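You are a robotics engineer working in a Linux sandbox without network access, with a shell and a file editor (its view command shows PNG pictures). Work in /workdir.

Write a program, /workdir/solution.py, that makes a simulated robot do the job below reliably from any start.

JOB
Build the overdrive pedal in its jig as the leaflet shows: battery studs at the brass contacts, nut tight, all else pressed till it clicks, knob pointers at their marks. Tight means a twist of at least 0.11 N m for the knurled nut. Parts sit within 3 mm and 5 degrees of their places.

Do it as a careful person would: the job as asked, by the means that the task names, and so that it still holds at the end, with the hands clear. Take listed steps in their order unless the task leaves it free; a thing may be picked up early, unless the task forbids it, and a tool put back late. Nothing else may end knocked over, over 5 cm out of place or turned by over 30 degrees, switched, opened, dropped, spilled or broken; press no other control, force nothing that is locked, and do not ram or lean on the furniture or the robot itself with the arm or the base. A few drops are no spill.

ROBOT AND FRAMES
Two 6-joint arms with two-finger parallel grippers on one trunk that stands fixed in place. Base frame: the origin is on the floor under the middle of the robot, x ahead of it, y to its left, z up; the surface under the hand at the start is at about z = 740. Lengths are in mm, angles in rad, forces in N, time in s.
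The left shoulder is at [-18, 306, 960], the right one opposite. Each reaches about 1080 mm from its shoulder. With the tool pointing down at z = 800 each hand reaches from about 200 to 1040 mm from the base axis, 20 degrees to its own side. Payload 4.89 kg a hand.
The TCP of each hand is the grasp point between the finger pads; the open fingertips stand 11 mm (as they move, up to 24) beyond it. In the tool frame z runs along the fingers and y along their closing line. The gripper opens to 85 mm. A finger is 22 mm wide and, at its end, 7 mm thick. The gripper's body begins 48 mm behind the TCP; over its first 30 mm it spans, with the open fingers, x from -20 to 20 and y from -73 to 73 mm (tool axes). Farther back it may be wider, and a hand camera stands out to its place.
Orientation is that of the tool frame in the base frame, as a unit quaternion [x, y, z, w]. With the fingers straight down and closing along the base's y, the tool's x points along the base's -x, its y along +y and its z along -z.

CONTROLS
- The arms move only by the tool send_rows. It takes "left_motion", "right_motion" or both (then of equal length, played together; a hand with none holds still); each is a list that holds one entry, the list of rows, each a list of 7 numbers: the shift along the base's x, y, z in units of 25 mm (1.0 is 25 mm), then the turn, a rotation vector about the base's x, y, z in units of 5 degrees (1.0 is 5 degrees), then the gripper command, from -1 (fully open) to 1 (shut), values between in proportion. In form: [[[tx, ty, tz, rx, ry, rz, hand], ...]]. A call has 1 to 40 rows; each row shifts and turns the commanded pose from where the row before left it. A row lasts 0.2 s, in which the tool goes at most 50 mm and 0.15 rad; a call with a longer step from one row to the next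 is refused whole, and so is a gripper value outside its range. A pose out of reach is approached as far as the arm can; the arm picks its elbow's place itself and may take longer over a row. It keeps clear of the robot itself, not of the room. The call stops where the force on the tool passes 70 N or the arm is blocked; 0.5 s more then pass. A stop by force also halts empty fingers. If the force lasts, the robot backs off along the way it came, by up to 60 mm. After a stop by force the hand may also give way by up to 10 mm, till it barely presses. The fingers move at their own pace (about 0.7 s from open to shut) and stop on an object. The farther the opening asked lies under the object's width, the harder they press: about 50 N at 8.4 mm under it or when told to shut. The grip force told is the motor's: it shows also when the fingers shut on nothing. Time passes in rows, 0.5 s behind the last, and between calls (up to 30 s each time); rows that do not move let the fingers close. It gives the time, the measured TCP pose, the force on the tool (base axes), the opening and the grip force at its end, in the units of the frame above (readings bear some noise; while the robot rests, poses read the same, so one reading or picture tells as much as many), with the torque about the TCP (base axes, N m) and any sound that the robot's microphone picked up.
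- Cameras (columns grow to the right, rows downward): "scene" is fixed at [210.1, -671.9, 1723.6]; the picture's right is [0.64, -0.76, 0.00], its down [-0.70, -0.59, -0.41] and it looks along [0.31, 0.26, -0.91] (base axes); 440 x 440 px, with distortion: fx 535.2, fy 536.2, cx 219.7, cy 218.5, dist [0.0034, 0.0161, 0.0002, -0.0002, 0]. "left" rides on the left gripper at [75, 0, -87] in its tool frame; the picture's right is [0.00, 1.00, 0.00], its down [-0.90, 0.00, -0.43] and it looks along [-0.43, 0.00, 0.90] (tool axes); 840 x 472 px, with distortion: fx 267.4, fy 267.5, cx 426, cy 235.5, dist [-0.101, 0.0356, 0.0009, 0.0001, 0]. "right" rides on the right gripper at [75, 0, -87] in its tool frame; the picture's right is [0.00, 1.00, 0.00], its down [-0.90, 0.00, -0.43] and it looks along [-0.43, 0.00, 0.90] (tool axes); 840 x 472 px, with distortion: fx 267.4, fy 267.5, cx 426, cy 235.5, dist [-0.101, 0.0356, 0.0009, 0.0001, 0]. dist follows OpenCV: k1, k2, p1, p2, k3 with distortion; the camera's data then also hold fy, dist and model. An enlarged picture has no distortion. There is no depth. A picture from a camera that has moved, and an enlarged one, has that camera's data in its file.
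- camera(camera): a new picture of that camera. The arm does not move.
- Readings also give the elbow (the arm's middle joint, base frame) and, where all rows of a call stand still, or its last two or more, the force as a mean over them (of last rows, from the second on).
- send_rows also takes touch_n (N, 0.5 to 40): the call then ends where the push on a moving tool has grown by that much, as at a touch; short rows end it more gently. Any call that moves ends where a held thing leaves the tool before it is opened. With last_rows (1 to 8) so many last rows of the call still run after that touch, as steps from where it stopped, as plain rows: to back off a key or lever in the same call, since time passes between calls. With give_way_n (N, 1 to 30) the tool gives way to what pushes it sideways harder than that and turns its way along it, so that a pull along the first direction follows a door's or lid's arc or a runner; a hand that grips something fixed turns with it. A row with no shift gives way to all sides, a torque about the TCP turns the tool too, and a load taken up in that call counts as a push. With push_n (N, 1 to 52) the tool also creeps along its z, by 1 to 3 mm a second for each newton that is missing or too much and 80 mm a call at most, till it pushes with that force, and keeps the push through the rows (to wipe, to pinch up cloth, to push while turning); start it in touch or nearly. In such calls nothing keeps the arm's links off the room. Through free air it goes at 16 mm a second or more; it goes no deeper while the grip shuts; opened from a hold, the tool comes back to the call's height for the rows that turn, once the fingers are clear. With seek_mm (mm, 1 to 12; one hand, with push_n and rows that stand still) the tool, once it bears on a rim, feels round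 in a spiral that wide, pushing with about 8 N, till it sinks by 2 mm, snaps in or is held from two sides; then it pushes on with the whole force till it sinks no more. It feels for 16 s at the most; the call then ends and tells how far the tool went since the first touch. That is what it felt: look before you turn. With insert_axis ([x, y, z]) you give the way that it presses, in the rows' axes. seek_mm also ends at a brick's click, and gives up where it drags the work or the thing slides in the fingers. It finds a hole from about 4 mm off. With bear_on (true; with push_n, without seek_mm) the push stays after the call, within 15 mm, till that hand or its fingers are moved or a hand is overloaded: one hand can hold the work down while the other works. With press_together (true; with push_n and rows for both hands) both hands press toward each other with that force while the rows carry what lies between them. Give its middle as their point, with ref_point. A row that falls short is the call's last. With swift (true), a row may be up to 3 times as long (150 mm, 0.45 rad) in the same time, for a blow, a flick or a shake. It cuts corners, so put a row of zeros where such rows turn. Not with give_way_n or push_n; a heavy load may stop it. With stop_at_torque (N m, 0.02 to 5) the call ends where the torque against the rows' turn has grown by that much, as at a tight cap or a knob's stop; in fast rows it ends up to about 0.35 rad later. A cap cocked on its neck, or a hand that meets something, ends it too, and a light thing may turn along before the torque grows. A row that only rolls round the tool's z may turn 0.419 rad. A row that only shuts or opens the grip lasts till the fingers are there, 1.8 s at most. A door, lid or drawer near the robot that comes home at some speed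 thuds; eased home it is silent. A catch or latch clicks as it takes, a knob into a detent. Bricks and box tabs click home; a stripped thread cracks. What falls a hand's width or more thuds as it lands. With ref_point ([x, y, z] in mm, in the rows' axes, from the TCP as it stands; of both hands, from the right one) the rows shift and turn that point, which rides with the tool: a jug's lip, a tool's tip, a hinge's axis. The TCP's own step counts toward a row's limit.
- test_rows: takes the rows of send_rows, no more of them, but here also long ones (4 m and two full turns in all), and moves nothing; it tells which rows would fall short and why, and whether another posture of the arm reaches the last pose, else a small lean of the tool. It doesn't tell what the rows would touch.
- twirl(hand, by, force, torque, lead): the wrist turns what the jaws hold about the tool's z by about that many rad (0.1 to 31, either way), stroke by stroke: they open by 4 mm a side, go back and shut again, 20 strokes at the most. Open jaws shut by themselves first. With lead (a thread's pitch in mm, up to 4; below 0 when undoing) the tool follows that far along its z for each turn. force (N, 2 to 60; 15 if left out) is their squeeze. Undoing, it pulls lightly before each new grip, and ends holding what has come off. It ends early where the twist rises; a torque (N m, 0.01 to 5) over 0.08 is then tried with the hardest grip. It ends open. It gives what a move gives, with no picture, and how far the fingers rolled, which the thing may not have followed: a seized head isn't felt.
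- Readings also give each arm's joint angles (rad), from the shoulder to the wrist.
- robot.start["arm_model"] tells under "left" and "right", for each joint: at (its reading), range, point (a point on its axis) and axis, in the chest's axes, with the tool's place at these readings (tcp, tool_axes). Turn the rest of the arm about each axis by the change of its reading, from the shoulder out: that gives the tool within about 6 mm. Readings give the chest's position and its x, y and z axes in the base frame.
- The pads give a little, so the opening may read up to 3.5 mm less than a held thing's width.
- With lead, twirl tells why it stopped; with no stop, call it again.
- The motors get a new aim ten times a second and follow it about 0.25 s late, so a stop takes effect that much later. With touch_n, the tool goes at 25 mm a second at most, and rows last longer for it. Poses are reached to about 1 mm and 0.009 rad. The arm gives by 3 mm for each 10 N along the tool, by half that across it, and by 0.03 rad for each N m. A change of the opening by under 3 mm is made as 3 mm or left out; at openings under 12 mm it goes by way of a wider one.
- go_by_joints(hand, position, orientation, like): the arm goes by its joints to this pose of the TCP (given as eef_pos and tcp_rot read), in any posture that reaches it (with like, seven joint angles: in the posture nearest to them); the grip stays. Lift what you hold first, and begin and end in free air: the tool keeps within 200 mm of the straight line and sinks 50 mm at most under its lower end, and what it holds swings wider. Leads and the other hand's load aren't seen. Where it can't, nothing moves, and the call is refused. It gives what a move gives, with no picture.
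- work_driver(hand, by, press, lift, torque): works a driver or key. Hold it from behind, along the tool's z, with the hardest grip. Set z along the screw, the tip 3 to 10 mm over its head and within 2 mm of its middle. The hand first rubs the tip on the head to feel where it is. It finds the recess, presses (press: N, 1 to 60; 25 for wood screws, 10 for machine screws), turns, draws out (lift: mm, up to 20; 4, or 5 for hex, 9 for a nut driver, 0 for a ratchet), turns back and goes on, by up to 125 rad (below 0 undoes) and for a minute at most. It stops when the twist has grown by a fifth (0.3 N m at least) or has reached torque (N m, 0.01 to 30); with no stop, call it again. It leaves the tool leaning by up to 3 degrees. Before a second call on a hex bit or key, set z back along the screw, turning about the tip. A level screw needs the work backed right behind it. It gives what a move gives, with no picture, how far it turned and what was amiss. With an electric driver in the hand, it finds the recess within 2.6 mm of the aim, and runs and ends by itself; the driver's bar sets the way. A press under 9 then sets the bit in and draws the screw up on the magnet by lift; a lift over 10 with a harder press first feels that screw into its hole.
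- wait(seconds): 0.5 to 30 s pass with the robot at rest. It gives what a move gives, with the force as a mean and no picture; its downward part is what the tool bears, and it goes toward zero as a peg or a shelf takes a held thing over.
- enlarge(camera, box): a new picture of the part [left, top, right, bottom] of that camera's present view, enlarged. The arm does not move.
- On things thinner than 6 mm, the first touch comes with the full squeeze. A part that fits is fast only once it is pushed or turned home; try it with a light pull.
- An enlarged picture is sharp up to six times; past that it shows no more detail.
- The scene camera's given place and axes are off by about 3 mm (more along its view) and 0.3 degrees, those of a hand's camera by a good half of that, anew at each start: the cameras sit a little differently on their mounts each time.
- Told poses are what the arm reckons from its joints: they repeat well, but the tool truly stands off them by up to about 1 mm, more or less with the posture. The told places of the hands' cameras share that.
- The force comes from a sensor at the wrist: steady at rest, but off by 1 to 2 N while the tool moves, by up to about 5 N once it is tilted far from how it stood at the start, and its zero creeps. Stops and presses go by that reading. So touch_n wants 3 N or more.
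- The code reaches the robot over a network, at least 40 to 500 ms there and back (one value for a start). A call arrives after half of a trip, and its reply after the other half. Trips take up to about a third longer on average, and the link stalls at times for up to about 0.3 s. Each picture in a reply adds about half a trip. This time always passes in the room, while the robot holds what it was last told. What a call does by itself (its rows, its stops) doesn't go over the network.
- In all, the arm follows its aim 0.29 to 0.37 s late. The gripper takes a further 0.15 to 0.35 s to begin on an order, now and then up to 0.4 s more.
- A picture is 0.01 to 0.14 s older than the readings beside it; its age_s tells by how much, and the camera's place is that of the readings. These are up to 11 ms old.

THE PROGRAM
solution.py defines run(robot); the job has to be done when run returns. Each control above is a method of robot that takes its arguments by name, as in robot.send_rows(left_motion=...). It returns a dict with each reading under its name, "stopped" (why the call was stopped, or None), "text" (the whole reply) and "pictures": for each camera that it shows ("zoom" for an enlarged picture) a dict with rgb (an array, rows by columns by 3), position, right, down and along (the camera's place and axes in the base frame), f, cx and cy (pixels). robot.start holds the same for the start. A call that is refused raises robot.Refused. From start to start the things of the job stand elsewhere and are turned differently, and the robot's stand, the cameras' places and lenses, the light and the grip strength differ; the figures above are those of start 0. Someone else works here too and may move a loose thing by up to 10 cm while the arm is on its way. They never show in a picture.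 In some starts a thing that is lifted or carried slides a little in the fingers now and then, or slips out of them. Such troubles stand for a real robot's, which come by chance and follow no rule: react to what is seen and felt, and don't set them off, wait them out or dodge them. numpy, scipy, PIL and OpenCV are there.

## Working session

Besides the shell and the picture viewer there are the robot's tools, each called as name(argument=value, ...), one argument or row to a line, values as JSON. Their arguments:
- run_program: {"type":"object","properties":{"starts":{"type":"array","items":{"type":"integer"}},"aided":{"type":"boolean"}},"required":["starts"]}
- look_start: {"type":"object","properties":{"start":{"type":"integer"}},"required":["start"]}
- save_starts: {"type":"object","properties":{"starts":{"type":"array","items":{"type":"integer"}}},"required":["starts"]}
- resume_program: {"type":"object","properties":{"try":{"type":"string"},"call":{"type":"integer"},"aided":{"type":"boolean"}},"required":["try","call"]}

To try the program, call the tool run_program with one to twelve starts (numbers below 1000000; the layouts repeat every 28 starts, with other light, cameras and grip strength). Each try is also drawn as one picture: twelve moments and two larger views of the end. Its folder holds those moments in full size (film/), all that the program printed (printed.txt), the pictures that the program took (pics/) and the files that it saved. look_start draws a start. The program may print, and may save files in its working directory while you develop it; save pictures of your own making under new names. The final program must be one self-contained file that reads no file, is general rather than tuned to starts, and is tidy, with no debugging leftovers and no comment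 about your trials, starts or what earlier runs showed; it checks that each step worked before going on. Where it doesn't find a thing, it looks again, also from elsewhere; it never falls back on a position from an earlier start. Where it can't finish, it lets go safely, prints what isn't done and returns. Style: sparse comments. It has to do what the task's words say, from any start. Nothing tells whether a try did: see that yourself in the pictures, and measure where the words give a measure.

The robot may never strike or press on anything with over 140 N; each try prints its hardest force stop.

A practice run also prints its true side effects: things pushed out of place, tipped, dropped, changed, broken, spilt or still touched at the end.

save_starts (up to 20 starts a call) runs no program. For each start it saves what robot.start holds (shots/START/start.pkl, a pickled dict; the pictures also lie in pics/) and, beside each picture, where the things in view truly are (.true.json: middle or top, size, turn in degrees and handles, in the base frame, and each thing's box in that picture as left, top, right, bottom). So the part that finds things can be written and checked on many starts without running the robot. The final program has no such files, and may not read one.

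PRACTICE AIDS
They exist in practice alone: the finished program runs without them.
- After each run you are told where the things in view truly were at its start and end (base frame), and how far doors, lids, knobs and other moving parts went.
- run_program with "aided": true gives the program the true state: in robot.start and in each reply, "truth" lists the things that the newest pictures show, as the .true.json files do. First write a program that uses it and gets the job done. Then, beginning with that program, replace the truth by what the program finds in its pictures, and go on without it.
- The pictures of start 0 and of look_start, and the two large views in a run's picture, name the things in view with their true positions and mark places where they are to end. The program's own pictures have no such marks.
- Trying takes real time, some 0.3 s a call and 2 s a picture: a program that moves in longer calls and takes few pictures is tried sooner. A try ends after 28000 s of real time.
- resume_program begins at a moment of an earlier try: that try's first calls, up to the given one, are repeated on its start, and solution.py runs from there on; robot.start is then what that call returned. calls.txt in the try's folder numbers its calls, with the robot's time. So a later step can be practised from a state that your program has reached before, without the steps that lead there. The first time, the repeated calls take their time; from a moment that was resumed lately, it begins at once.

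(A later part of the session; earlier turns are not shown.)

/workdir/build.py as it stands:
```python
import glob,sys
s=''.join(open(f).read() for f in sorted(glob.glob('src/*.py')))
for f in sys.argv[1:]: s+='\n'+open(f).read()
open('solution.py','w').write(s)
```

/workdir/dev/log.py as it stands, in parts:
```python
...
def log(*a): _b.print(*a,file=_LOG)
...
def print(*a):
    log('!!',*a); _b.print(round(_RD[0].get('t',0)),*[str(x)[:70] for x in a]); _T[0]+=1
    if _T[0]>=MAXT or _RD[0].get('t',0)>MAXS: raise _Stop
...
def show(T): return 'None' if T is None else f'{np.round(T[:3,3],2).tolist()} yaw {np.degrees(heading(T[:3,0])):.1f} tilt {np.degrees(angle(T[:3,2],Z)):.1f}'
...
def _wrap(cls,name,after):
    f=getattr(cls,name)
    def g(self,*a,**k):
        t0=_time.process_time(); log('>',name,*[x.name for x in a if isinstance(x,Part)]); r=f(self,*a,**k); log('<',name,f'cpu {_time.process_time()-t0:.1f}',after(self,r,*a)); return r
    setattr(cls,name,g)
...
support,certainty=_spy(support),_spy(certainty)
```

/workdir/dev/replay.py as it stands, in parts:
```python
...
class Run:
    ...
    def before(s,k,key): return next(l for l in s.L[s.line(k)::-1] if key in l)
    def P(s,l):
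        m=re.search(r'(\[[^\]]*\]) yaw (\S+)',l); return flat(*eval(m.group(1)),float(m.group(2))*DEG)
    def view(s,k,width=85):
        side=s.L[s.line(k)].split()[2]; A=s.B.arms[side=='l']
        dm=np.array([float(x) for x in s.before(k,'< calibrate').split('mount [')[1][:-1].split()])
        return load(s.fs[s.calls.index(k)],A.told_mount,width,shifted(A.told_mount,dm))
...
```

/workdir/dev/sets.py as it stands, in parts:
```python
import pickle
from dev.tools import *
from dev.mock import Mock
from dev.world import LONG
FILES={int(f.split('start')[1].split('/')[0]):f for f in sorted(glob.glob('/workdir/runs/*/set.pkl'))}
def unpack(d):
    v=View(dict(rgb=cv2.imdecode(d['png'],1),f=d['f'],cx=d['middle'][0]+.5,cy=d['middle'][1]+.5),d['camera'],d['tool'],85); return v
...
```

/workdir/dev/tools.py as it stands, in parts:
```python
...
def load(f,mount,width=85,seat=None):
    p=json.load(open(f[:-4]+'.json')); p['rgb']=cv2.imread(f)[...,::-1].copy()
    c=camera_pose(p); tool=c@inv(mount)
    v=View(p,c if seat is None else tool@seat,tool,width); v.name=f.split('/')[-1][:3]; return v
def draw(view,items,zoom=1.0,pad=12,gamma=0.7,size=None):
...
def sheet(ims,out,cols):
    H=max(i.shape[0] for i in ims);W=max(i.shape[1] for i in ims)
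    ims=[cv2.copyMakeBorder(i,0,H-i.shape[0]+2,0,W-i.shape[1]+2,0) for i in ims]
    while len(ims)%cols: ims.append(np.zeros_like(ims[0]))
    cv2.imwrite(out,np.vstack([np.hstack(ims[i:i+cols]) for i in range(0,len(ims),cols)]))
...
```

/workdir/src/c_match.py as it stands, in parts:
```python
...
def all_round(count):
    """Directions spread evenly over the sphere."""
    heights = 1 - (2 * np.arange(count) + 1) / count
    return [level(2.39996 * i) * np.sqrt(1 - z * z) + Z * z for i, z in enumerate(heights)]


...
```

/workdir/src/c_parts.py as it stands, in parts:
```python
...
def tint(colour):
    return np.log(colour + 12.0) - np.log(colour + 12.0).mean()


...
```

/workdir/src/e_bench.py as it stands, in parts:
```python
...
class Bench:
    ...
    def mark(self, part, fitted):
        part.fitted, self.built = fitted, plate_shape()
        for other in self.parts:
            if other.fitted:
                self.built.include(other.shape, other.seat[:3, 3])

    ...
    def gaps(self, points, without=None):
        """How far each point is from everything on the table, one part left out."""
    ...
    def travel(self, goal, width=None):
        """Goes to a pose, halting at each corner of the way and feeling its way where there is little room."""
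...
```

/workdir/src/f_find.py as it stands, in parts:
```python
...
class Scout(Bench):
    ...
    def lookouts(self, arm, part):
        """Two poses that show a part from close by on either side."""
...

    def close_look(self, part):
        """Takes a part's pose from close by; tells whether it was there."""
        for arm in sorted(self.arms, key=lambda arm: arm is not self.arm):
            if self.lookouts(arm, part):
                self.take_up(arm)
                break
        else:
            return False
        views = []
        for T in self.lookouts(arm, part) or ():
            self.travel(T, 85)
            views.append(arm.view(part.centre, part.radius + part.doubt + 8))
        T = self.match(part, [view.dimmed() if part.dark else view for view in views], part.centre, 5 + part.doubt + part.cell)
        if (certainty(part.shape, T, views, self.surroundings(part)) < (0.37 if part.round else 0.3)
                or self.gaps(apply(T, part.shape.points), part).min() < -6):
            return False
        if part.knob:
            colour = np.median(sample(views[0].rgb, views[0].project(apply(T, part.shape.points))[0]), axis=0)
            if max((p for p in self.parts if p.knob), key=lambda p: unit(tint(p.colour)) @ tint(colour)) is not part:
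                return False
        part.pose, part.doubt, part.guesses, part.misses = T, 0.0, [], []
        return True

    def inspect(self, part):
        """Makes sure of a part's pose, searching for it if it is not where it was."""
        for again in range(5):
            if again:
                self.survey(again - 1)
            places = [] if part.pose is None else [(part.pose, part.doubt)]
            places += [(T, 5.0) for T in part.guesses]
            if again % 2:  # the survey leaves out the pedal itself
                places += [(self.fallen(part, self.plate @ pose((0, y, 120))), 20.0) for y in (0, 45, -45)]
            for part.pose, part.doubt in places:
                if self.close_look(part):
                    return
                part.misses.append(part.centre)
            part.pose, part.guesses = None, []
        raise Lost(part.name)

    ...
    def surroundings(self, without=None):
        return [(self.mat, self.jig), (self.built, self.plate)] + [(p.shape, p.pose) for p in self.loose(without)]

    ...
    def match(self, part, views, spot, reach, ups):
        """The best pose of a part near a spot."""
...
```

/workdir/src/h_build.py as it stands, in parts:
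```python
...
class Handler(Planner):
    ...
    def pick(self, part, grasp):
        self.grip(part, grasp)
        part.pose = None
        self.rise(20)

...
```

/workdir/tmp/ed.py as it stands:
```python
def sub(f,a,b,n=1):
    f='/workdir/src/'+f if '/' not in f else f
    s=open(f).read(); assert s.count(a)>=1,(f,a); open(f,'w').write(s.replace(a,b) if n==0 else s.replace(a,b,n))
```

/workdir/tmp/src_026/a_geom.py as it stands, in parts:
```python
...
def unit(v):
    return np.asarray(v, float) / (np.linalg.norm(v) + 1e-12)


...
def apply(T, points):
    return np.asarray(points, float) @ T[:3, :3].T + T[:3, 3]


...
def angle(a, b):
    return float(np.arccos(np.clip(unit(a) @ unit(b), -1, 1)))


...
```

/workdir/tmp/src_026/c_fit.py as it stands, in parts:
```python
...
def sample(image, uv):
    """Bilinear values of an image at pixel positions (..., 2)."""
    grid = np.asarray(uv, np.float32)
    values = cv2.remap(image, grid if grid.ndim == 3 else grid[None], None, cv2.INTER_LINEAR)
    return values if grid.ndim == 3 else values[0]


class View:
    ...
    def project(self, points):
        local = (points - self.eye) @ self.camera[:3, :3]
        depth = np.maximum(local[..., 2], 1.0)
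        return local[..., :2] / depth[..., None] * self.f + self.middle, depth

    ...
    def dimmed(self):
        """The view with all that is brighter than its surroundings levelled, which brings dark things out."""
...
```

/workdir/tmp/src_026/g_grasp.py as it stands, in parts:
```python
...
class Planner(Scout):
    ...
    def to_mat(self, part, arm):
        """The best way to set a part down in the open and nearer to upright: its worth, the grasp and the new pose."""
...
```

```bash
cd /workdir; cat src/h_build.py
```

```text
# ---------------------------------------------------------------- handling

class Handler(Planner):
    """Takes, carries and sets down parts. held is the pose of the part in the hand, in the tool's frame."""

    def __init__(self, robot):
        super().__init__(robot)
        self.part = self.grasp = self.held = None

    def hold(self, held, sag=0.0):
        self.held, self.load = held, None
        if held is not None:
            self.load = apply(held, self.part.shape.points[::3])
            self.load[::2] += Z * sag

    def holding(self):
        return self.held is not None and -4 < self.arm.width - self.grasp.width < 2.5

    def rise(self, height):
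        arm = self.arm
        goal = shifted(arm.aim, upward(arm.aim) * height)
        stopped = arm.move(goal, step=5, touch_n=12)['stopped']
        if stopped and self.held is None and np.linalg.norm(arm.force) < 5:
            stopped = arm.move(goal, step=5, touch_n=12)['stopped']
        if stopped:
            raise Trouble(f'lifting ended early: {stopped}')

    def grip(self, part, grasp):
        """Comes down on a part, after a last look at it, and shuts the fingers."""
        arm = grasp.arm
        self.take_up(arm)
        self.travel(shifted(grasp.pick, upward(grasp.pick) * 45), grasp.opening)
        views, others = [arm.view(part.centre, part.radius + 8)], self.surroundings(part)
        prior = part.pose, (1.5, 1.5, 0.1, 0.003, 0.003, 0.005), np.eye(3)
        T = fit(part.shape, part.pose, views, (2, 1.2, 0.8), others, prior)
        if support(part.shape, T, views, others) < 0.35:
            raise Trouble('it is no longer where it was seen')
        goal = shifted(grasp.pick, apply(T, part.shape.centre) - part.centre)
        arm.move(shifted(goal, upward(goal) * 35), goal, step=5, touch_n=7)
        if np.linalg.norm((arm.tool - goal)[:3, 3]) > 2.5:
            raise Trouble('the fingers met something')
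        arm.trim(goal, 0.7)
        arm.set_width(0)
        astray = inv(arm.tool) @ goal
        self.part, self.grasp = part, grasp
        self.hold(shifted(astray, -Y * astray[1, 3]) @ inv(grasp.tool))
        if not self.holding():
            part.doubt = 8.0
            raise Trouble('the grasp missed')

    def pick(self, part, grasp):
        self.grip(part, grasp)
        part.pose = None
        self.rise(20)

    def let_go(self, width):
        """Opens where the part stands and lifts the hand clear of it."""
        arm = self.arm
        if np.linalg.norm(arm.force) > 4:
            arm.push(2)
        arm.set_width(width)
        self.hold(None)
        self.rise(45)

    def put_down(self, P, sag=0.0):
        """Sets the held part down by touch; it may hang lower than is known by sag."""
        arm, part = self.arm, self.part
        goal = P @ inv(self.held)
        self.hold(self.held, sag)
        self.travel(shifted(goal, Z * (16 + sag)))
        arm.move(shifted(goal, -Z * 2.5), step=2, touch_n=4)
        P = arm.tool @ self.held
        part.pose, part.doubt = turn(rotvec(swing(P[:3, :3] @ part.rest(P), Z)), apply(P, part.shape.centre)) @ P, 7.0
        self.let_go(self.grasp.width + 8.5)

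    def relocate(self, part):
        """Sets a part down in the open, nearer to upright; tells whether a way to do so was found."""
        plans = [self.to_mat(part, arm) for arm in self.arms]
        _, grasp, P = max(plans, key=lambda plan: plan[0] + 3 * (plan[1] is not None and plan[1].arm is self.arm))
        if grasp is not None:
            self.pick(part, grasp)
            self.put_down(P)
        return grasp is not None

    def check_hold(self):
        """Takes the held part's pose anew; tells whether it is still as it was grasped."""
        arm, shape = self.arm, self.part.shape
        views = [arm.view(apply(arm.tool @ self.held, shape.centre), self.part.radius + 10)]
        tool = views[0].tool
        P, axes, spin = tool @ self.held, tool[:3, :3], 0.1 if self.part.round else 0.02
        kept = fit(shape, P, views, (2, 1.2, 0.7), prior=(P, (1, 0.4, 0.03, 0.001, 0.001, spin), axes))
        starts = [tool @ turn(Y * a, Z * 15) @ shifted(self.held, X * x) for a in (-0.15, 0, 0.15) for x in (-4, 0, 4)]
        slid = max((fit(shape, T, views, (4, 2.5, 1.5, 0.8), prior=(T, (4, 0.4, 3, 0.002, 0.2, spin), axes)) for T in starts),
                   key=lambda T: support(shape, T, views))
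        scores = [support(shape, T, views) for T in (kept, slid)]
        firm = scores[1] < 1.25 * scores[0] + 0.03
        self.hold(inv(tool) @ (kept if firm else slid))
        return firm and scores[0] > 0.2 and np.linalg.norm(apply(kept, shape.centre) - apply(P, shape.centre)) < 2.5

    def free_hand(self):
        """Frees the hand after a mishap; what it still carries goes back on the mat."""
        arm, part = self.arm, self.part
        if self.held is not None and part.pose is None:
            arm.set_width(0)
            if arm.width > 1.5:
                if np.linalg.norm(arm.force) > 4:
                    arm.move(arm.tool)
                self.rise(part.lead_in + 10)
                up = (self.grasp.pick @ inv(self.grasp.tool))[2, :3]
                P = self.landing(part, self.grasp, Z if up[2] > 0.5 else up, self.free_spots(part, arm))
                if P is None:
                    raise Trouble('there is no room to set it down')
                return self.put_down(P, 0.6 * part.radius)
            part.pose, part.doubt = self.fallen(part, arm.tool @ self.held), 18.0
        if self.held is None:
            self.rise(30)
        else:
            self.let_go(max(self.grasp.release, arm.width + 4.5))

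    def withdraw(self):
        """Leaves the hands empty and clear of the work."""
        arm = self.arm
        if self.held is not None:
            if arm.width > 1.5 and self.part.pose is None:
                arm.move(shifted(arm.aim, -Z * 150), step=4, touch_n=4)
            self.let_go(self.grasp.width + 8)
        if arm is not None:
            arm.move(shifted(arm.aim, Z * 60), step=5, touch_n=12)


# ---------------------------------------------------------------- building

LEAD, TIGHT, WRIST_END = 1.5, 0.165, 2.9


class Builder(Handler):
    """Takes each part to its seat and makes it fast there."""

    def __init__(self, robot):
        super().__init__(robot)
        self.loosened = 0

    def home(self, part):
        """Tells whether a part is fast, going by the clicks and pops heard; other pops are counted as loosened."""
        while self.sounds:
            clicked = self.sounds.pop(0) != 'pop'
            if part.press and part.fast != clicked:
                part.fast = clicked
            elif not clicked:
                self.loosened += 1
        return part.fast

    def sight_plate(self, others):
        """Takes the plate's pose anew from where the hand stands."""
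        view = self.arm.view(self.plate[:3, 3] + Z * self.built.centre[2], 75)
        prior = self.plate, (1, 1, 0.15, 0.002, 0.002, 0.005), np.eye(3)
        T = fit(self.built, self.plate, [view], (2, 1.2, 0.7), others, prior)
        if support(self.built, T, [view], others) < 0.25:
            raise Trouble('the plate is not where it was')
        self.plate = T

    def height(self, P, part):
        return (inv(self.plate @ part.seat) @ P)[2, 3]

    def line_up(self, part, seat):
        """Brings the held part to just above its seat, going by fresh pictures; gives the tool's pose at the seat."""
        arm = self.arm
        hover = shifted(self.plate @ seat @ inv(self.held), Z * (CROSSING - seat[2, 3] + 1))
        self.travel(hover @ pose(Y * 65 * (part.radius > 40)))
        if not self.check_hold() and self.setbacks < 4:
            raise Trouble('it has slipped in the fingers')
        self.sight_plate([(part.shape, arm.tool @ self.held)])
        goal = self.plate @ seat @ inv(self.held)
        self.travel(shifted(goal, Z * (part.lead_in + 3)))
        arm.trim(shifted(goal, Z * (part.lead_in + 3)), 0.7)
        return goal

    def lower(self, part, seat):
        """Brings the held part down till it bears on its seat, feeling round for it if it meets a rim."""
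        arm = self.arm

        def down():
            if not self.holding():
                raise Trouble('it has left the fingers')
            return self.home(part) or self.height(arm.tool @ self.held, part) < part.catch + 2

        for _ in range(2):
            goal = self.line_up(part, seat)
            for seeking in (False, True):
                if seeking:
                    arm.send([arm.aim] * 3, push_n=10, seek_mm=2.5)
                    goal = pose((*arm.aim[:2, 3], goal[2, 3]), goal[:3, :3])
                arm.move(shifted(goal, -Z * 1.5), step=2.5, touch_n=6)
                if down() or (arm.push(8) and down()):
                    return
            arm.push(1)
            self.rise(part.lead_in)
        raise Trouble('it does not go down to its seat')

    def push_home(self, part, most):
        """Pushes harder and harder till the part clicks."""
        for force in (10, 20, 31, 42, 52):
            if force <= most and not self.home(part):
                self.arm.push(force)

    def bring(self, part, grasp, seat):
        self.pick(part, grasp)
        try:
            self.lower(part, seat)
            self.push_home(part, part.shove)
            part.pose = self.plate @ seat
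        finally:
            if self.home(part):
                part.pose = self.plate @ seat
        part.doubt, part.tries = 0.0, 0
        if part.name == 'nut':
            part.pose = shifted(part.pose, Z * part.catch)
            self.screw(part)
        self.let_go(grasp.release)

    def press(self, part):
        """Presses a part that lies in its place home with the fingertips."""
        arm, (point, width) = self.arm, part.press
        part.pose = self.plate @ part.seat
        far, spot = heading(self.plate[:3, 1]), apply(part.pose, point)
        poses = [pose(spot + Z * fingertip(width), hand_axes(far + a * np.pi / 2)) for a in range(4)]
        poses = [T for T in poses if self.gaps(apply(shifted(T, Z * 1.5), finger_points(width))).min() > 0.3
                 and arm.kin.reaches(T) and arm.kin.reaches(shifted(T, Z * 48))]
        if poses:
            goal = min(poses, key=lambda T: abs(arm.kin.inverse(T)[5] - arm.kin.inverse(arm.aim)[5]))
            self.travel(shifted(goal, Z * 48), width)
            arm.trim(shifted(goal, Z * 48), 0.7)
            arm.move(shifted(goal, -Z * 2), step=4, touch_n=6)
            if arm.tool[2, 3] - goal[2, 3] < part.catch + 2.5:
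                self.push_home(part, 52)
                if not self.home(part):
                    arm.move(shifted(arm.aim, -Z * 3.5), step=1.2)
            arm.push(2)
            self.rise(48)

    def press_again(self, part):
        """Presses a part that has clicked before; tells whether it clicked anew."""
        part.fast = False
        try:
            self.press(part)
            return self.home(part)
        finally:
            part.fast = True

    def twist(self):
        readings = []
        for _ in range(3):
            self.arm.call('wait', seconds=0.5)
            readings.append(self.arm.twist)
        return np.mean(readings)

    def regrip(self, axis, tip):
        """Lets the nut go, rolls the wrist back and takes it again; gives the torque reading of the free hand."""
        arm = self.arm
        arm.push(1, 2)
        arm.set_width(self.grasp.width + 8)
        arm.roll(-WRIST_END - arm.wrist)
        goal = pose((*axis, tip + fingertip(self.grasp.width)), hand_axes(heading(-arm.tool[:3, 0])))
        arm.move(goal)
        arm.trim(goal, 0.7)
        zero = self.twist()
        arm.set_width(0)
        if not self.holding():
            raise Trouble('the nut is not between the fingers')
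        return zero

    def screw(self, part):
        """Turns the held nut down stroke by stroke, slowly at the last, till it is tight."""
        arm = self.arm
        arm.push(6)
        axis, floor = arm.tool[:2, 3], (self.plate @ part.seat)[2, 3]
        to_go, zero = min(self.height(part.pose, part), part.catch) / LEAD * 2 * np.pi, None
        while to_go > -5 * np.pi:
            if zero is None or arm.wrist > WRIST_END - 0.1:
                zero = self.regrip(axis, floor + part.tip + max(to_go, 0) * LEAD / (2 * np.pi))
            before, free = arm.wrist, WRIST_END - arm.wrist
            if to_go > 4.5:
                reply = arm.roll(min(free, to_go - 4), push_n=6, stop_at_torque=0.12)
            else:
                reply = arm.roll(min(free, 2), 0.1, push_n=6, stop_at_torque=0.08)
            to_go -= max(arm.wrist - before, 0.1)
            if reply['stopped'] or arm.twist - zero > 0.1:
                if arm.wrist > WRIST_END - 0.5:
                    zero = self.regrip(axis, floor + part.tip + max(to_go, 0) * LEAD / (2 * np.pi))
                for nudges in range(14):
                    twist = self.twist() - zero
                    if twist > TIGHT:
                        part.fast = True
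                        return
                    if twist < 0.04 and nudges > 2:
                        break
                    arm.roll(0.035, push_n=6)
        raise Trouble('the nut does not get tight')

    def grip_seated(self, part, turns):
        """Grips a part on its seat with room for the first of the given clockwise turns that has any; gives that turn."""
        for by in turns:
            plan = self.to_seat(part, self.arm, inv(self.plate) @ part.pose @ turn(-Z * by))
            if plan:
                self.grip(part, plan[0])
                return by
        raise Trouble('there is no room to grip it')

    def sits(self, part, spare=0.0):
        """Looks whether a part sits in its place, or at most spare above it. A knob may point anywhere."""
        self.sight_plate([(part.shape, self.plate @ part.seat)])
        T = S = self.plate @ part.seat
        views, others = [self.arm.view(apply(S, part.shape.centre), part.radius + 8)], [(self.built, self.plate)]
        spread = 0.2, 0.2, 3, 0.004, 0.004, 0.1
        if part.knob:
            T = fit(part.body, T, views, (3, 2, 1.2), others, (T, spread, np.eye(3)))
            T = max((T @ turn(Z * a * DEG) for a in range(0, 360, 6)), key=lambda U: evidence(part.shape, U, views, 0.5, others))
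        T = fit(part.shape, T, views, (1.5, 1, 0.7) if part.knob else (3, 2, 1.2, 0.7), others, (T, spread, np.eye(3)))
        part.pose, off = T if part.knob else S, inv(S) @ T
        return (support(part.shape, T, views, others) > 0.3 and np.linalg.norm(off[:3, 3]) < 2.8 + spare
                and (part.round or np.linalg.norm(rotvec(off)) < 5 * DEG))

    def point(self, part):
        """Turns a knob till its pointer is at the mark."""
        for _ in range(9):
            error = heading((inv(self.plate @ part.seat) @ part.pose)[:3, 0])
            if abs(error) < 2.8 * DEG:
                return
            by = self.grip_seated(part, [np.clip(error, -most, most) for most in (0.7, 0.45, 0.2)])
            self.arm.roll(by, 0.07, stop_at_torque=0.3)
            self.let_go(self.grasp.release)
            if not self.sits(part, 1.5):
                break
        raise Trouble('its pointer is not at the mark')

    def finish(self, part):
        """Sees to it that a part that lies on its seat is fast, and checks it."""
        part.tries += 1
        if part.name == 'nut' and not part.fast:
            self.grip_seated(part, [0])
            self.screw(part)
            self.let_go(self.grasp.release)
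        if part.press and not self.home(part):
            if not self.sits(part, part.catch):
                raise Trouble('it does not lie on its seat')
            self.press(part)
            if not self.home(part):
                raise Trouble('it did not click')
        if not self.sits(part, 1.5 if part.press else 0):
            part.fast &= part.name != 'nut'
            if not part.fast or part.knob or part.tries < 3:
                raise Trouble('it does not sit in its place')
        if part.knob:
            self.point(part)
        self.mark(part, True)

    def on_seat(self, part):
        """Tells whether a part that is not yet fast lies on its seat, and is to be left there."""
        off = inv(self.plate @ part.seat) @ part.pose
        turned = 0 if part.round else np.arccos(min(abs(off[0, 0]) if part.name == 'chip' else off[0, 0], 1))
        threaded = part.name == 'nut' and off[2, 3] < part.catch - 1
        return (np.hypot(*off[:2, 3]) < 2.5 and off[2, 3] < part.catch + 2.5 and max(angle(off[:3, 2], Z), turned) < 6 * DEG
                and (part.tries < 2 or threaded))

    def advance(self, part):
        """One step toward having a part fitted."""
        if not self.home(part):
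            self.inspect(part)
        if part.fast or self.on_seat(part):
            self.overlook()
            return self.finish(part)
        for arm in sorted(self.arms, key=lambda arm: arm is not self.arm):
            plan = self.to_seat(part, arm)
            if plan:
                self.bring(part, *plan)
                return self.finish(part)
        if not self.relocate(part):
            near = min(self.loose(part), key=lambda p: np.linalg.norm(p.centre - part.centre) - p.radius, default=None)
            if near is not None:
                self.inspect(near)
            if near is None or not self.relocate(near):
                raise Trouble('no way to grasp it was found')

    def install(self, part):
        self.setbacks = 0
        for _ in range(14):
            try:
                if self.held is not None:
                    self.free_hand()
                self.advance(part)
            except Lost as lost:
                raise Trouble(f'the {lost} was not found')
            except Trouble as trouble:
                print(f'{part.name}: {trouble}')
                self.setbacks += 1
                try:
                    self.free_hand()
                    self.refit_jig()
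                except Trouble as further:
                    print(f'{part.name}: {further}')
            if part.fitted:
                return
        raise Trouble(f'the {part.name} could not be fitted')

    def mend(self):
        """After a pop, presses the fitted parts again till as many have clicked."""
        for part in reversed(self.parts):
            if self.loosened and part.fitted and part.press:
                self.loosened -= self.press_again(part)
        if self.loosened:
            print('a pop was heard, but no fitted part clicked again')
            self.loosened = 0

    def recheck(self):
        """Looks at all the knobs till none needs turning, as work on one may turn another."""
        for _ in range(3):
            self.overlook()
            standing = self.arm.aim
            for part in self.parts:
                if part.knob:
                    self.mark(part, False)
                    self.install(part)
            if self.arm.aim is standing:
                return

    def build(self, start):
        self.look_round(start)
        for part in self.parts:
            self.install(part)
            self.mend()
        self.recheck()


def run(robot):
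    builder = Builder(robot)
    try:
        builder.build(robot.start)
    except Trouble as trouble:
        print(f'stopping: {trouble}')
    try:
        builder.withdraw()
    except Trouble as trouble:
        print(f'withdrawing: {trouble}')
    missing = [part.name for part in builder.parts if not part.fitted]
    print('not done: ' + ', '.join(missing) if missing else 'the pedal is built')
```

```bash
cd /workdir; cat dev/replay.py tmp/t50.py dev/log.py tmp/ed.py; ls runs/026_start82 | head -20; tail -60 runs/026_start82/log.txt | cut -c1-220
```

```text
import re,importlib
from dev.sets import *
class Run:
    """offline access to a logged run (approximate mount: translation only)"""
    def __init__(s,run,start):
        s.d=d=f'/workdir/runs/{run}_start{start}'; s.L=open(d+'/log.txt').read().split('\n')
        s.fs=sorted(f for f in glob.glob(d+'/pics/*.png') if not f.split('/')[-1].startswith('000'))
        s.calls=[int(l.split()[0][1:]) for l in s.L if l.startswith('   #') and (' enlarge' in l or ' camera' in l)]
        s.B=Builder(Mock(start%28)); s.B.arm=s.B.arms[0]
    def line(s,k): return next(i for i,l in enumerate(s.L) if l.startswith(f'   #{k} '))
    def before(s,k,key): return next(l for l in s.L[s.line(k)::-1] if key in l)
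    def P(s,l):
        m=re.search(r'(\[[^\]]*\]) yaw (\S+)',l); return flat(*eval(m.group(1)),float(m.group(2))*DEG)
    def view(s,k,width=85):
        side=s.L[s.line(k)].split()[2]; A=s.B.arms[side=='l']
        dm=np.array([float(x) for x in s.before(k,'< calibrate').split('mount [')[1][:-1].split()])
        return load(s.fs[s.calls.index(k)],A.told_mount,width,shifted(A.told_mount,dm))
    def at(s,k):
        B=s.B; B.plate=s.P(s.before(k,'< calibrate')); B.jig=B.plate; B.leaflet=s.P(s.before(k,'< locate')); return B
from dev.replay import *
R=Run('026',82)
for calls in ((54,56),(72,74),(80,82)):
    B=R.at(calls[-1]); p=B.parts[0]; views=[R.view(c) for c in calls]
    for n in (60,120):
        t0=time.process_time(); T=B.match(p,views,p.centre,28,all_round(n))
        print(calls,n,np.round(p.centre),np.round(apply(T,p.shape.centre)),show(T),'%.2f'%certainty(p.shape,T,views,B.surroundings(p)),'%.1f'%B.gaps(apply(T,p.shape.points),p).min(),'cpu %.0f'%(time.process_time()-t0))
    if calls[0]==72: sheet([draw(v,[(p.shape,T)],size=600,pad=25) for v in views],'tmp/m.png',2)


# ---- development logging
import time as _time, builtins as _b, pickle as _pk
_LOG=open('log.txt','w',buffering=1)
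_RD=[{}]; _N=[0]; _PIC=[0]; _TRUTH={}
_LONG=dict(zip(['board','chip','battery','cover','nut','cap','red knob','blue knob','yellow knob'],['circuit board','amplifier chip','block battery','pedal cover','knurled nut','foot switch cap','red knob','blue knob','yellow knob']))
def log(*a): _b.print(*a,file=_LOG)
MAXT,MAXS,_T=9,1400,[0]
class _Stop(BaseException): pass
def print(*a):
    log('!!',*a); _b.print(round(_RD[0].get('t',0)),*[str(x)[:70] for x in a]); _T[0]+=1
    if _T[0]>=MAXT or _RD[0].get('t',0)>MAXS: raise _Stop
_run=run
def run(robot):
    try: _run(robot)
    except _Stop: robot.camera(camera='right')
    finally: _pk.dump(_STATES,open('states.pkl','wb'))
def show(T): return 'None' if T is None else f'{np.round(T[:3,3],2).tolist()} yaw {np.degrees(heading(T[:3,0])):.1f} tilt {np.degrees(angle(T[:3,2],Z)):.1f}'
def _tr(p):
    t=_TRUTH.get(_LONG[p.name]); return '' if t is None else f" TRUE {t['centre']} yaw {t['yaw']} tilt {t['tilt']}"
_STATES={}; _B=[None]
_init=Bench.__init__
def _binit(self,robot): _init(self,robot); _B[0]=self
Bench.__init__=_binit
_call=Arm.call
def _logged(self,control,**k):
    r=_call(self,control,**k); _N[0]+=1; _RD[0]=self.readings
    for t in r.get('truth',[]): _TRUTH[t['name']]=t
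    if r.get('pictures'):
        B=_B[0]; _STATES[_N[0]]=dict(jig=B.jig,plate=B.plate,leaflet=B.leaflet,side=self.side,mount=self.mount,told=self.told_mount,width=self.width,held=B.held,parts=[(p.pose,p.doubt,p.fitted) for p in B.parts])
    rows=k.get(self.side+'_motion',[[]])[0]
    more=' | '.join(l.replace('the force on the tool changed by as much as was asked','TOUCH').split('; the commanded')[0][:140] for l in r['text'].split('\n') if l and not l.startswith(('left','right','chest','t:','truth','zoom')))
    T=self.tool
    if self.readings['t']>MAXS: print('out of time')
    log(f"   #{_N[0]} t{self.readings['t']:.1f} {self.side[0]} {control}", len(rows) or '', {a:b for a,b in k.items() if 'motion' not in a} or '',
        *([] if r.get('pictures') else [np.round(T[:3,3],1).tolist(), f'lean {np.degrees(angle(T[:3,2],-Z)):.0f} q6 {self.wrist:.2f} F', self.force.tolist(), f'M {self.twist:.2f} w {self.width}', more]))
    return r
Arm.call=_logged
def _wrap(cls,name,after):
    f=getattr(cls,name)
    def g(self,*a,**k):
        t0=_time.process_time(); log('>',name,*[x.name for x in a if isinstance(x,Part)]); r=f(self,*a,**k); log('<',name,f'cpu {_time.process_time()-t0:.1f}',after(self,r,*a)); return r
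    setattr(cls,name,g)
def _where(p): return 'None' if p.pose is None else f'{np.round(p.centre,1).tolist()}'+show(p.pose).split(']')[1]
def _g(g): return 'None' if g is None else f'{g.arm.side} w {g.width} open {g.opening:.1f} tool {show(g.tool)} pick lean {np.degrees(angle(g.pick[:3,2],-Z)):.0f}'
_wrap(Scout,'find_jig',lambda s,r,*a:show(s.jig))
_wrap(Scout,'calibrate',lambda s,r,*a:show(s.plate)+' mount '+str(np.round((s.arm.mount-s.arm.told_mount)[:3,3],2)))
_wrap(Scout,'refit_jig',lambda s,r,*a:show(s.jig))
_wrap(Scout,'locate',lambda s,r,*a:'leaflet '+show(s.leaflet)+''.join(f'\n      {p.name} {_where(p)}{_tr(p)}' for p in s.parts if not p.fitted))
_wrap(Scout,'close_look',lambda s,r,p:f'{r} {_where(p)}{_tr(p)}')
_wrap(Planner,'to_seat',lambda s,r,*a:_g(r and r[0]))
_wrap(Planner,'to_mat',lambda s,r,*a:f'{r[0]:.1f} {_g(r[1])} -> {show(r[2])}')
_wrap(Handler,'grip',lambda s,r,*a:show(s.held))
_wrap(Handler,'put_down',lambda s,r,*a:_where(s.part))
_wrap(Handler,'check_hold',lambda s,r:f'{r} {show(s.held)} centre {np.round(apply(s.arm.tool@s.held,s.part.shape.centre),1)}{_tr(s.part)}')
_wrap(Builder,'sight_plate',lambda s,r,*a:show(s.plate))
_wrap(Builder,'lower',lambda s,r,p,seat:show(inv(s.plate@seat)@s.arm.tool@s.held))
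_wrap(Builder,'press',lambda s,r,p:p.fast)
_wrap(Builder,'screw',lambda s,r,*a:r)
_wrap(Builder,'point',lambda s,r,p:_where(p))
_wrap(Builder,'sits',lambda s,r,p,*a:f'{r} {_where(p)}{_tr(p)}')
_wrap(Handler,'free_hand',lambda s,r:'')
def _spy(f):
    def g(shape,T,*a,**k):
        r=f(shape,T,*a,**k)
        import sys as _s
        who=_s._getframe(1).f_code.co_name
        if who in ('close_look','grip','sits','find_jig','check_hold','sight_plate'): log(f'      {f.__name__} in {who}: {r:.2f} at',show(T))
        return r
    return g
support,certainty=_spy(support),_spy(certainty)
def sub(f,a,b,n=1):
    f='/workdir/src/'+f if '/' not in f else f
    s=open(f).read(); assert s.count(a)>=1,(f,a); open(f,'w').write(s.replace(a,b) if n==0 else s.replace(a,b,n))
calls.txt
film
film.png
log.txt
pics
printed.txt
solution.py
states.pkl
> locate
< locate cpu 12.9 leaflet [947.05, 157.01, 739.22] yaw -35.8 tilt 0.2
      board None TRUE [792.0, -56.0, 783.0] yaw -47.0 tilt 52
      chip [529.0, -109.3, 744.3] yaw -132.3 tilt 0.0 TRUE [750.0, 16.0, 755.0] yaw 39.0 tilt 0
      battery [522.4, 127.1, 759.1] yaw -134.9 tilt 0.0 TRUE [522.0, 126.0, 759.0] yaw -135.0 tilt 0
      cover [818.4, -125.1, 765.2] yaw -29.7 tilt 0.1 TRUE [818.0, -125.0, 765.0] yaw -30.0 tilt 0
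      nut [827.5, -246.0, 755.3] yaw 52.6 tilt 0.0 TRUE [827.0, -246.0, 755.0] yaw -94.0 tilt 0
      cap [955.6, -326.1, 751.2] yaw 37.8 tilt 136.2 TRUE [956.0, -328.0, 751.0] yaw 114.0 tilt 40
      red knob [873.1, -203.4, 759.3] yaw 35.9 tilt 0.0 TRUE [873.0, -204.0, 759.0] yaw 40.0 tilt 0
      blue knob [999.0, -109.6, 748.3] yaw -12.6 tilt 0.0 TRUE [999.0, -110.0, 748.0] yaw -13.0 tilt 0
      yellow knob [985.2, -263.2, 759.1] yaw 173.6 tilt 0.0 TRUE [985.0, -264.0, 759.0] yaw 169.0 tilt 0
> close_look board
   #111 t167.7 r send_rows 8  [863.9, -83.0, 912.6] lean 0 q6 -0.54 F [-0.1, -0.2, 0.1] M -0.01 w 85.2 
   #112 t167.7 r enlarge  {'camera': 'right', 'box': [440, 70, 659, 288]}
   #113 t170.0 r send_rows 6  [723.5, 57.7, 913.3] lean 0 q6 -0.32 F [-0.3, -0.1, -0.3] M 0.02 w 85.2 
   #114 t170.0 r enlarge  {'camera': 'right', 'box': [193, 68, 412, 287]}
      certainty in close_look: 0.15 at [787.9, -70.16, 761.62] yaw -48.4 tilt 17.8
< close_look cpu 2.1 False [778.8, -28.9, 789.2] yaw -44.9 tilt 0.0 TRUE [792.0, -56.0, 783.0] yaw -47.0 tilt 52
> close_look board
   #115 t173.4 r send_rows 3  [744.5, 80.1, 930.5] lean 12 q6 -0.33 F [-0.1, -0.4, -1.0] M 0.01 w 85.2 
   #116 t173.4 r enlarge  {'camera': 'right', 'box': [196, 49, 412, 265]}
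   #117 t175.6 r send_rows 6  [887.2, -61.4, 930.1] lean 12 q6 -0.55 F [-0.3, -0.1, -0.6] M 0.00 w 85.2 
   #118 t175.6 r enlarge  {'camera': 'right', 'box': [438, 48, 654, 264]}
      certainty in close_look: 0.12 at [816.52, -17.03, 737.99] yaw -165.3 tilt 18.0
< close_look cpu 1.8 False [810.6, 2.9, 789.2] yaw -44.9 tilt 0.0 TRUE [792.0, -56.0, 783.0] yaw -47.0 tilt 52
> close_look board
   #119 t180.8 r send_rows 14  [801.0, 24.1, 913.2] lean 0 q6 -1.98 F [0.5, -0.3, 0.4] M 0.01 w 85.2 
   #120 t180.8 r enlarge  {'camera': 'right', 'box': [439, 70, 657, 288]}
   #121 t182.9 r send_rows 6  [659.8, -117.2, 913.0] lean 0 q6 -2.09 F [-0.3, -0.3, 0.0] M 0.01 w 85.2 
   #122 t182.9 r enlarge  {'camera': 'right', 'box': [192, 69, 411, 287]}
      certainty in close_look: 0.09 at [750.15, -88.4, 748.26] yaw 41.9 tilt 15.4
< close_look cpu 1.8 False [747.0, -60.8, 789.2] yaw -44.9 tilt 0.0 TRUE [792.0, -56.0, 783.0] yaw -47.0 tilt 52
   #123 t188.2 r send_rows 14  [588.7, 9.2, 1078.7] lean 10 q6 -0.31 F [0.2, -0.3, -0.2] M 0.01 w 85.2 
   #124 t188.2 r enlarge  {'camera': 'right', 'box': [413, 2, 635, 224]}
   #125 t188.2 r enlarge  {'camera': 'right', 'box': [426, 162, 576, 312]}
   #126 t188.2 r enlarge  {'camera': 'right', 'box': [202, 3, 426, 226]}
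   #127 t188.2 r enlarge  {'camera': 'right', 'box': [266, 163, 416, 314]}
   #128 t188.2 r enlarge  {'camera': 'right', 'box': [0, 0, 301, 301]}
   #129 t188.2 r enlarge  {'camera': 'right', 'box': [102, 146, 287, 331]}
   #130 t191.5 r send_rows 9  [814.7, -218.1, 1077.7] lean 10 q6 -0.72 F [0.5, -0.4, 0.2] M 0.01 w 85.2 
   #131 t191.5 r enlarge  {'camera': 'right', 'box': [532, 0, 840, 307]}
   #132 t191.5 r enlarge  {'camera': 'right', 'box': [566, 144, 753, 331]}
   #133 t191.5 r enlarge  {'camera': 'right', 'box': [425, 2, 650, 227]}
   #134 t191.5 r enlarge  {'camera': 'right', 'box': [436, 163, 587, 314]}
   #135 t191.5 r enlarge  {'camera': 'right', 'box': [216, 4, 438, 226]}
   #136 t191.5 r enlarge  {'camera': 'right', 'box': [276, 164, 426, 314]}
> locate
< locate cpu 16.5 leaflet [947.05, 157.01, 739.22] yaw -35.8 tilt 0.2
      board None TRUE [792.0, -56.0, 783.0] yaw -47.0 tilt 52
      chip [750.5, 16.1, 755.4] yaw 39.6 tilt 0.0 TRUE [750.0, 16.0, 755.0] yaw 39.0 tilt 0
      battery [522.6, 126.9, 759.3] yaw -135.0 tilt 0.0 TRUE [522.0, 126.0, 759.0] yaw -135.0 tilt 0
      cover [818.3, -125.4, 765.6] yaw -29.7 tilt 0.1 TRUE [818.0, -125.0, 765.0] yaw -30.0 tilt 0
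      nut [827.7, -246.4, 755.5] yaw 150.9 tilt 0.0 TRUE [827.0, -246.0, 755.0] yaw -94.0 tilt 0
      cap [955.0, -326.6, 752.7] yaw -135.0 tilt 141.9 TRUE [956.0, -328.0, 751.0] yaw 114.0 tilt 40
      red knob [872.9, -203.0, 759.2] yaw 51.4 tilt 0.0 TRUE [873.0, -204.0, 759.0] yaw 40.0 tilt 0
      blue knob [999.3, -109.7, 748.1] yaw -12.4 tilt 0.0 TRUE [999.0, -110.0, 748.0] yaw -13.0 tilt 0
      yellow knob [985.4, -263.4, 759.0] yaw 168.8 tilt 0.0 TRUE [985.0, -264.0, 759.0] yaw 169.0 tilt 0
!! stopping: the board was not found
   #137 t211.9 r send_rows 12 {'touch_n': 12} [814.9, -217.7, 1137.8] lean 10 q6 -0.72 F [-0.2, -0.8, -0.2] M 0.01 w 85.2 
!! not done: board, chip, battery, cover, nut, cap, red knob, blue knob, yellow knob
```

```bash
cd /workdir; cat > tmp/e1.py <<'EOF'
from ed import sub
sub('f_find.py','''        T = self.match(part, [view.dimmed() if part.dark else view for view in views], part.centre, 5 + part.doubt + part.cell)
        if (certainty(part.shape, T, views, self.surroundings(part)) < (0.37 if part.round else 0.3)
                or self.gaps(apply(T, part.shape.points), part).min() < -6):
            return False
''','''        seen, reach = [view.dimmed() if part.dark else view for view in views], 5 + part.doubt + part.cell
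        T = self.match(part, seen, part.centre, reach, part.ups)
        if thorough and not part.round and not self.plausible(part, T, views):
            T = self.match(part, seen, part.centre, max(reach, 0.6 * part.radius), all_round(90))
        if not self.plausible(part, T, views):
            return False
''')
sub('f_find.py','''        if part.knob:
            colour = np.median(sample(views[0].rgb, views[0].project(apply(T, part.shape.points))[0]), axis=0)
            if max((p for p in self.parts if p.knob), key=lambda p: unit(tint(p.colour)) @ tint(colour)) is not part:
                return False
        part.pose, part.doubt, part.guesses, part.misses = T, 0.0, [], []
        return True
''','''        part.pose, part.doubt, part.guesses, part.misses = T, 0.0, [], []
        return True

    def plausible(self, part, T, views):
        """Tells whether the pictures bear a pose out, it is clear of other things, and a knob has its colour."""
        points = apply(T, part.shape.points)
        if part.knob:
            colour = np.median(sample(views[0].rgb, views[0].project(points)[0]), axis=0)
            if max((p for p in self.parts if p.knob), key=lambda p: unit(tint(p.colour)) @ tint(colour)) is not part:
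                return False
        return (certainty(part.shape, T, views, self.surroundings(part)) > (0.37 if part.round else 0.3)
                and self.gaps(points, part).min() > -6)
''')
sub('f_find.py','''    def close_look(self, part):
        """Takes a part's pose from close by; tells whether it was there."""''','''    def close_look(self, part, thorough):
        """Takes a part's pose from close by; tells whether it was there. If thorough, it may lie any way up."""''')
sub('f_find.py','if self.close_look(part):','if self.close_look(part, again > 0 or part.doubt > 10):')
sub('/workdir/dev/log.py',"_wrap(Scout,'close_look',lambda s,r,p:","_wrap(Scout,'close_look',lambda s,r,p,*a:")
sub('/workdir/dev/log.py',"who in ('close_look',","who in ('plausible',")
sub('/workdir/dev/replay.py','''        B=s.B; B.plate=s.P(s.before(k,'< calibrate')); B.jig=B.plate; B.leaflet=s.P(s.before(k,'< locate')); return B''','''        import pickle
        B=s.B; S=pickle.load(open(s.d+'/states.pkl','rb'))[k]
        B.jig,B.plate,B.leaflet=S['jig'],S['plate'],S['leaflet']
        for p,(T,d,f) in zip(B.parts,S['parts']):
            p.pose,p.doubt=T,d; B.mark(p,f)
        return B''')
EOF
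cd tmp && python3 e1.py && cd .. && python3 build.py && export OMP_NUM_THREADS=1 && grep -n "enlarge" runs/026_start82/log.txt | sed -n 20,60p | cut -c1-100; grep -n "close_look board" -A6 runs/026_start82/log.txt | grep -E "enlarge|< close" | cut -c1-170; ./py tmp/t50.py
```

```text
74:   #41 t72.9 r enlarge  {'camera': 'right', 'box': [503, 0, 755, 251]}
75:   #42 t72.9 r enlarge  {'camera': 'right', 'box': [500, 155, 664, 319]}
76:   #43 t72.9 r enlarge  {'camera': 'right', 'box': [320, 7, 531, 218]}
77:   #44 t72.9 r enlarge  {'camera': 'right', 'box': [354, 165, 499, 310]}
78:   #45 t72.9 r enlarge  {'camera': 'right', 'box': [97, 0, 347, 250]}
79:   #46 t72.9 r enlarge  {'camera': 'right', 'box': [189, 157, 352, 320]}
82:   #48 t76.1 r enlarge  {'camera': 'right', 'box': [364, 189, 597, 422]}
84:   #50 t78.2 r enlarge  {'camera': 'right', 'box': [302, 28, 550, 276]}
86:   #52 t81.1 r enlarge  {'camera': 'right', 'box': [308, 171, 545, 407]}
91:   #54 t83.5 r enlarge  {'camera': 'right', 'box': [195, 73, 408, 286]}
93:   #56 t85.5 r enlarge  {'camera': 'right', 'box': [443, 71, 655, 284]}
97:   #58 t89.9 r enlarge  {'camera': 'right', 'box': [412, 4, 633, 225]}
98:   #59 t89.9 r enlarge  {'camera': 'right', 'box': [425, 164, 574, 314]}
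99:   #60 t89.9 r enlarge  {'camera': 'right', 'box': [200, 3, 425, 227]}
100:   #61 t89.9 r enlarge  {'camera': 'right', 'box': [264, 163, 415, 315]}
101:   #62 t89.9 r enlarge  {'camera': 'right', 'box': [0, 0, 307, 307]}
102:   #63 t89.9 r enlarge  {'camera': 'right', 'box': [98, 146, 285, 333]}
104:   #65 t93.2 r enlarge  {'camera': 'right', 'box': [538, 0, 840, 301]}
105:   #66 t93.2 r enlarge  {'camera': 'right', 'box': [564, 145, 749, 330]}
106:   #67 t93.2 r enlarge  {'camera': 'right', 'box': [425, 2, 648, 226]}
107:   #68 t93.2 r enlarge  {'camera': 'right', 'box': [435, 163, 585, 314]}
108:   #69 t93.2 r enlarge  {'camera': 'right', 'box': [215, 3, 437, 225]}
109:   #70 t93.2 r enlarge  {'camera': 'right', 'box': [275, 163, 425, 314]}
123:   #72 t111.5 r enlarge  {'camera': 'right', 'box': [439, 69, 658, 288]}
125:   #74 t113.6 r enlarge  {'camera': 'right', 'box': [193, 69, 411, 287]}
130:   #76 t116.7 r enlarge  {'camera': 'right', 'box': [197, 49, 413, 265]}
132:   #78 t118.8 r enlarge  {'camera': 'right', 'box': [439, 48, 655, 265]}
137:   #80 t122.5 r enlarge  {'camera': 'right', 'box': [440, 69, 659, 288]}
139:   #82 t124.8 r enlarge  {'camera': 'right', 'box': [193, 70, 411, 288]}
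143:   #84 t128.5 r enlarge  {'camera': 'right', 'box': [315, 0, 653, 338]}
144:   #85 t128.5 r enlarge  {'camera': 'right', 'box': [379, 75, 559, 255]}
145:   #86 t128.5 r enlarge  {'camera': 'right', 'box': [31, 0, 415, 384]}
146:   #87 t128.5 r enlarge  {'camera': 'right', 'box': [182, 69, 380, 267]}
147:   #88 t128.5 r enlarge  {'camera': 'right', 'box': [0, 0, 460, 460]}
148:   #89 t128.5 r enlarge  {'camera': 'right', 'box': [0, 38, 267, 306]}
150:   #91 t132.6 r enlarge  {'camera': 'right', 'box': [445, 0, 840, 394]}
151:   #92 t132.6 r enlarge  {'camera': 'right', 'box': [597, 116, 809, 328]}
152:   #93 t132.6 r enlarge  {'camera': 'right', 'box': [462, 0, 725, 262]}
153:   #94 t132.6 r enlarge  {'camera': 'right', 'box': [469, 138, 635, 304]}
154:   #95 t132.6 r enlarge  {'camera': 'right', 'box': [255, 0, 493, 237]}
155:   #96 t132.6 r enlarge  {'camera': 'right', 'box': [309, 143, 463, 297]}
42-   #25 t42.1 r enlarge  {'camera': 'right', 'box': [466, 94, 634, 262]}
44-   #27 t44.2 r enlarge  {'camera': 'right', 'box': [218, 94, 386, 262]}
46-< close_look cpu 1.7 True [497.9, 10.2, 770.7] yaw 80.7 tilt 11.9 TRUE [497.0, 11.0, 770.0] yaw 81.0 tilt 12
91-   #54 t83.5 r enlarge  {'camera': 'right', 'box': [195, 73, 408, 286]}
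93-   #56 t85.5 r enlarge  {'camera': 'right', 'box': [443, 71, 655, 284]}
95-< close_look cpu 1.7 False [824.9, -75.6, 779.1] yaw -46.5 tilt 9.6 TRUE [792.0, -56.0, 783.0] yaw -47.0 tilt 52
123-   #72 t111.5 r enlarge  {'camera': 'right', 'box': [439, 69, 658, 288]}
125-   #74 t113.6 r enlarge  {'camera': 'right', 'box': [193, 69, 411, 287]}
127-< close_look cpu 1.8 False [778.8, -28.9, 789.2] yaw -44.9 tilt 0.0 TRUE [792.0, -56.0, 783.0] yaw -47.0 tilt 52
130-   #76 t116.7 r enlarge  {'camera': 'right', 'box': [197, 49, 413, 265]}
132-   #78 t118.8 r enlarge  {'camera': 'right', 'box': [439, 48, 655, 265]}
134-< close_look cpu 1.8 False [810.6, 2.9, 789.2] yaw -44.9 tilt 0.0 TRUE [792.0, -56.0, 783.0] yaw -47.0 tilt 52
137-   #80 t122.5 r enlarge  {'camera': 'right', 'box': [440, 69, 659, 288]}
139-   #82 t124.8 r enlarge  {'camera': 'right', 'box': [193, 70, 411, 288]}
141-< close_look cpu 1.7 False [747.0, -60.8, 789.2] yaw -44.9 tilt 0.0 TRUE [792.0, -56.0, 783.0] yaw -47.0 tilt 52
194-   #112 t167.7 r enlarge  {'camera': 'right', 'box': [440, 70, 659, 288]}
196-   #114 t170.0 r enlarge  {'camera': 'right', 'box': [193, 68, 412, 287]}
198-< close_look cpu 2.1 False [778.8, -28.9, 789.2] yaw -44.9 tilt 0.0 TRUE [792.0, -56.0, 783.0] yaw -47.0 tilt 52
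201-   #116 t173.4 r enlarge  {'camera': 'right', 'box': [196, 49, 412, 265]}
203-   #118 t175.6 r enlarge  {'camera': 'right', 'box': [438, 48, 654, 264]}
205-< close_look cpu 1.8 False [810.6, 2.9, 789.2] yaw -44.9 tilt 0.0 TRUE [792.0, -56.0, 783.0] yaw -47.0 tilt 52
208-   #120 t180.8 r enlarge  {'camera': 'right', 'box': [439, 70, 657, 288]}
210-   #122 t182.9 r enlarge  {'camera': 'right', 'box': [192, 69, 411, 287]}
212-< close_look cpu 1.8 False [747.0, -60.8, 789.2] yaw -44.9 tilt 0.0 TRUE [792.0, -56.0, 783.0] yaw -47.0 tilt 52
(54, 56) 60 [825. -76. 779.] [805. -62. 773.] [788.66 -77.99 787.32] yaw 139.78 tilt 154.54 0.16 -4.2 cpu 5
(54, 56) 120 [825. -76. 779.] [804. -68. 777.] [809.59 -57.12 801.03] yaw -48.09 tilt 166.73 0.21 0.6 cpu 8
(72, 74) 60 [779. -29. 789.] [792. -56. 784.] [794.74 -78.64 769.79] yaw -46.51 tilt 52.51 0.40 1.3 cpu 5
(72, 74) 120 [779. -29. 789.] [792. -56. 784.] [794.76 -78.63 769.75] yaw -46.52 tilt 52.50 0.40 1.2 cpu 9
(80, 82) 60 [747. -61. 789.] [764. -76. 810.] [768.5  -74.45 783.42] yaw -120.56 tilt 39.92 0.11 8.2 cpu 5
(80, 82) 120 [747. -61. 789.] [754. -61. 787.] [732.04 -46.49 782.58] yaw 53.71 tilt 110.13 0.14 -2.1 cpu 8
```

```bash
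cd /workdir; cat > tmp/e2.py <<'EOF'
from ed import sub
sub('f_find.py','''        views = []
        for T in self.lookouts(arm, part) or ():
            self.travel(T, 85)
            views.append(arm.view(part.centre, part.radius + part.doubt + 8))
        seen, reach = [view.dimmed() if part.dark else view for view in views], 5 + part.doubt + part.cell
        T = self.match(part, seen, part.centre, reach, part.ups)
        if thorough and not part.round and not self.plausible(part, T, views):
            T = self.match(part, seen, part.centre, max(reach, 0.6 * part.radius), all_round(90))
''','''        views, reach = [], 5 + part.cell + part.doubt + 0.35 * part.radius * thorough
        for T in self.lookouts(arm, part) or ():
            self.travel(T, 85)
            views.append(arm.view(part.centre, part.radius + reach + 2))
        seen = [view.dimmed() if part.dark else view for view in views]
        T = self.match(part, seen, part.centre, reach, part.ups)
        if thorough and not part.round and not self.plausible(part, T, views):
            T = self.match(part, seen, part.centre, reach, all_round(70))
''')
EOF
cd tmp && python3 e2.py && cd .. && python3 build.py && export OMP_NUM_THREADS=1; cat > tmp/t51.py <<'EOF'
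from dev.replay import *
R=Run('026',82)
for calls in ((54,56),(72,74)):
    B=R.at(calls[-1]); p=B.parts[0]; views=[R.view(c) for c in calls]
    t0=time.process_time(); T=B.match(p,views,p.centre,5+3+18+0.35*p.radius,all_round(70))
    print(calls,np.round(p.centre),np.round(apply(T,p.shape.centre)),show(T),'%.2f'%certainty(p.shape,T,views,B.surroundings(p)),'%.1f'%B.gaps(apply(T,p.shape.points),p).min(),'cpu %.0f'%(time.process_time()-t0))
sheet([draw(v,[(p.shape,T)],size=600,pad=25) for v in views],'tmp/m.png',2)
p.pose,p.doubt=T,0
print(T[2,:3])
for arm in B.arms:
    t0=time.process_time(); s,g,P=B.to_mat(p,arm); print(arm.side,s,None if g is None else (show(g.tool),np.degrees(angle(g.pick[:3,2],-Z)),show(P)),time.process_time()-t0)
EOF
./py tmp/t51.py
```

```text
(54, 56) [825. -76. 779.] [783. -63. 795.] [791.22 -57.75 819.66] yaw -55.69 tilt 169.36 0.16 12.8 cpu 6
(72, 74) [779. -29. 789.] [792. -56. 784.] [794.77 -78.64 769.75] yaw -46.50 tilt 52.50 0.40 1.2 cpu 6
[0.79302649 0.02419697 0.60870641]
right -inf None 0.04843500899999853
left -inf None 0.031662651999999625
```

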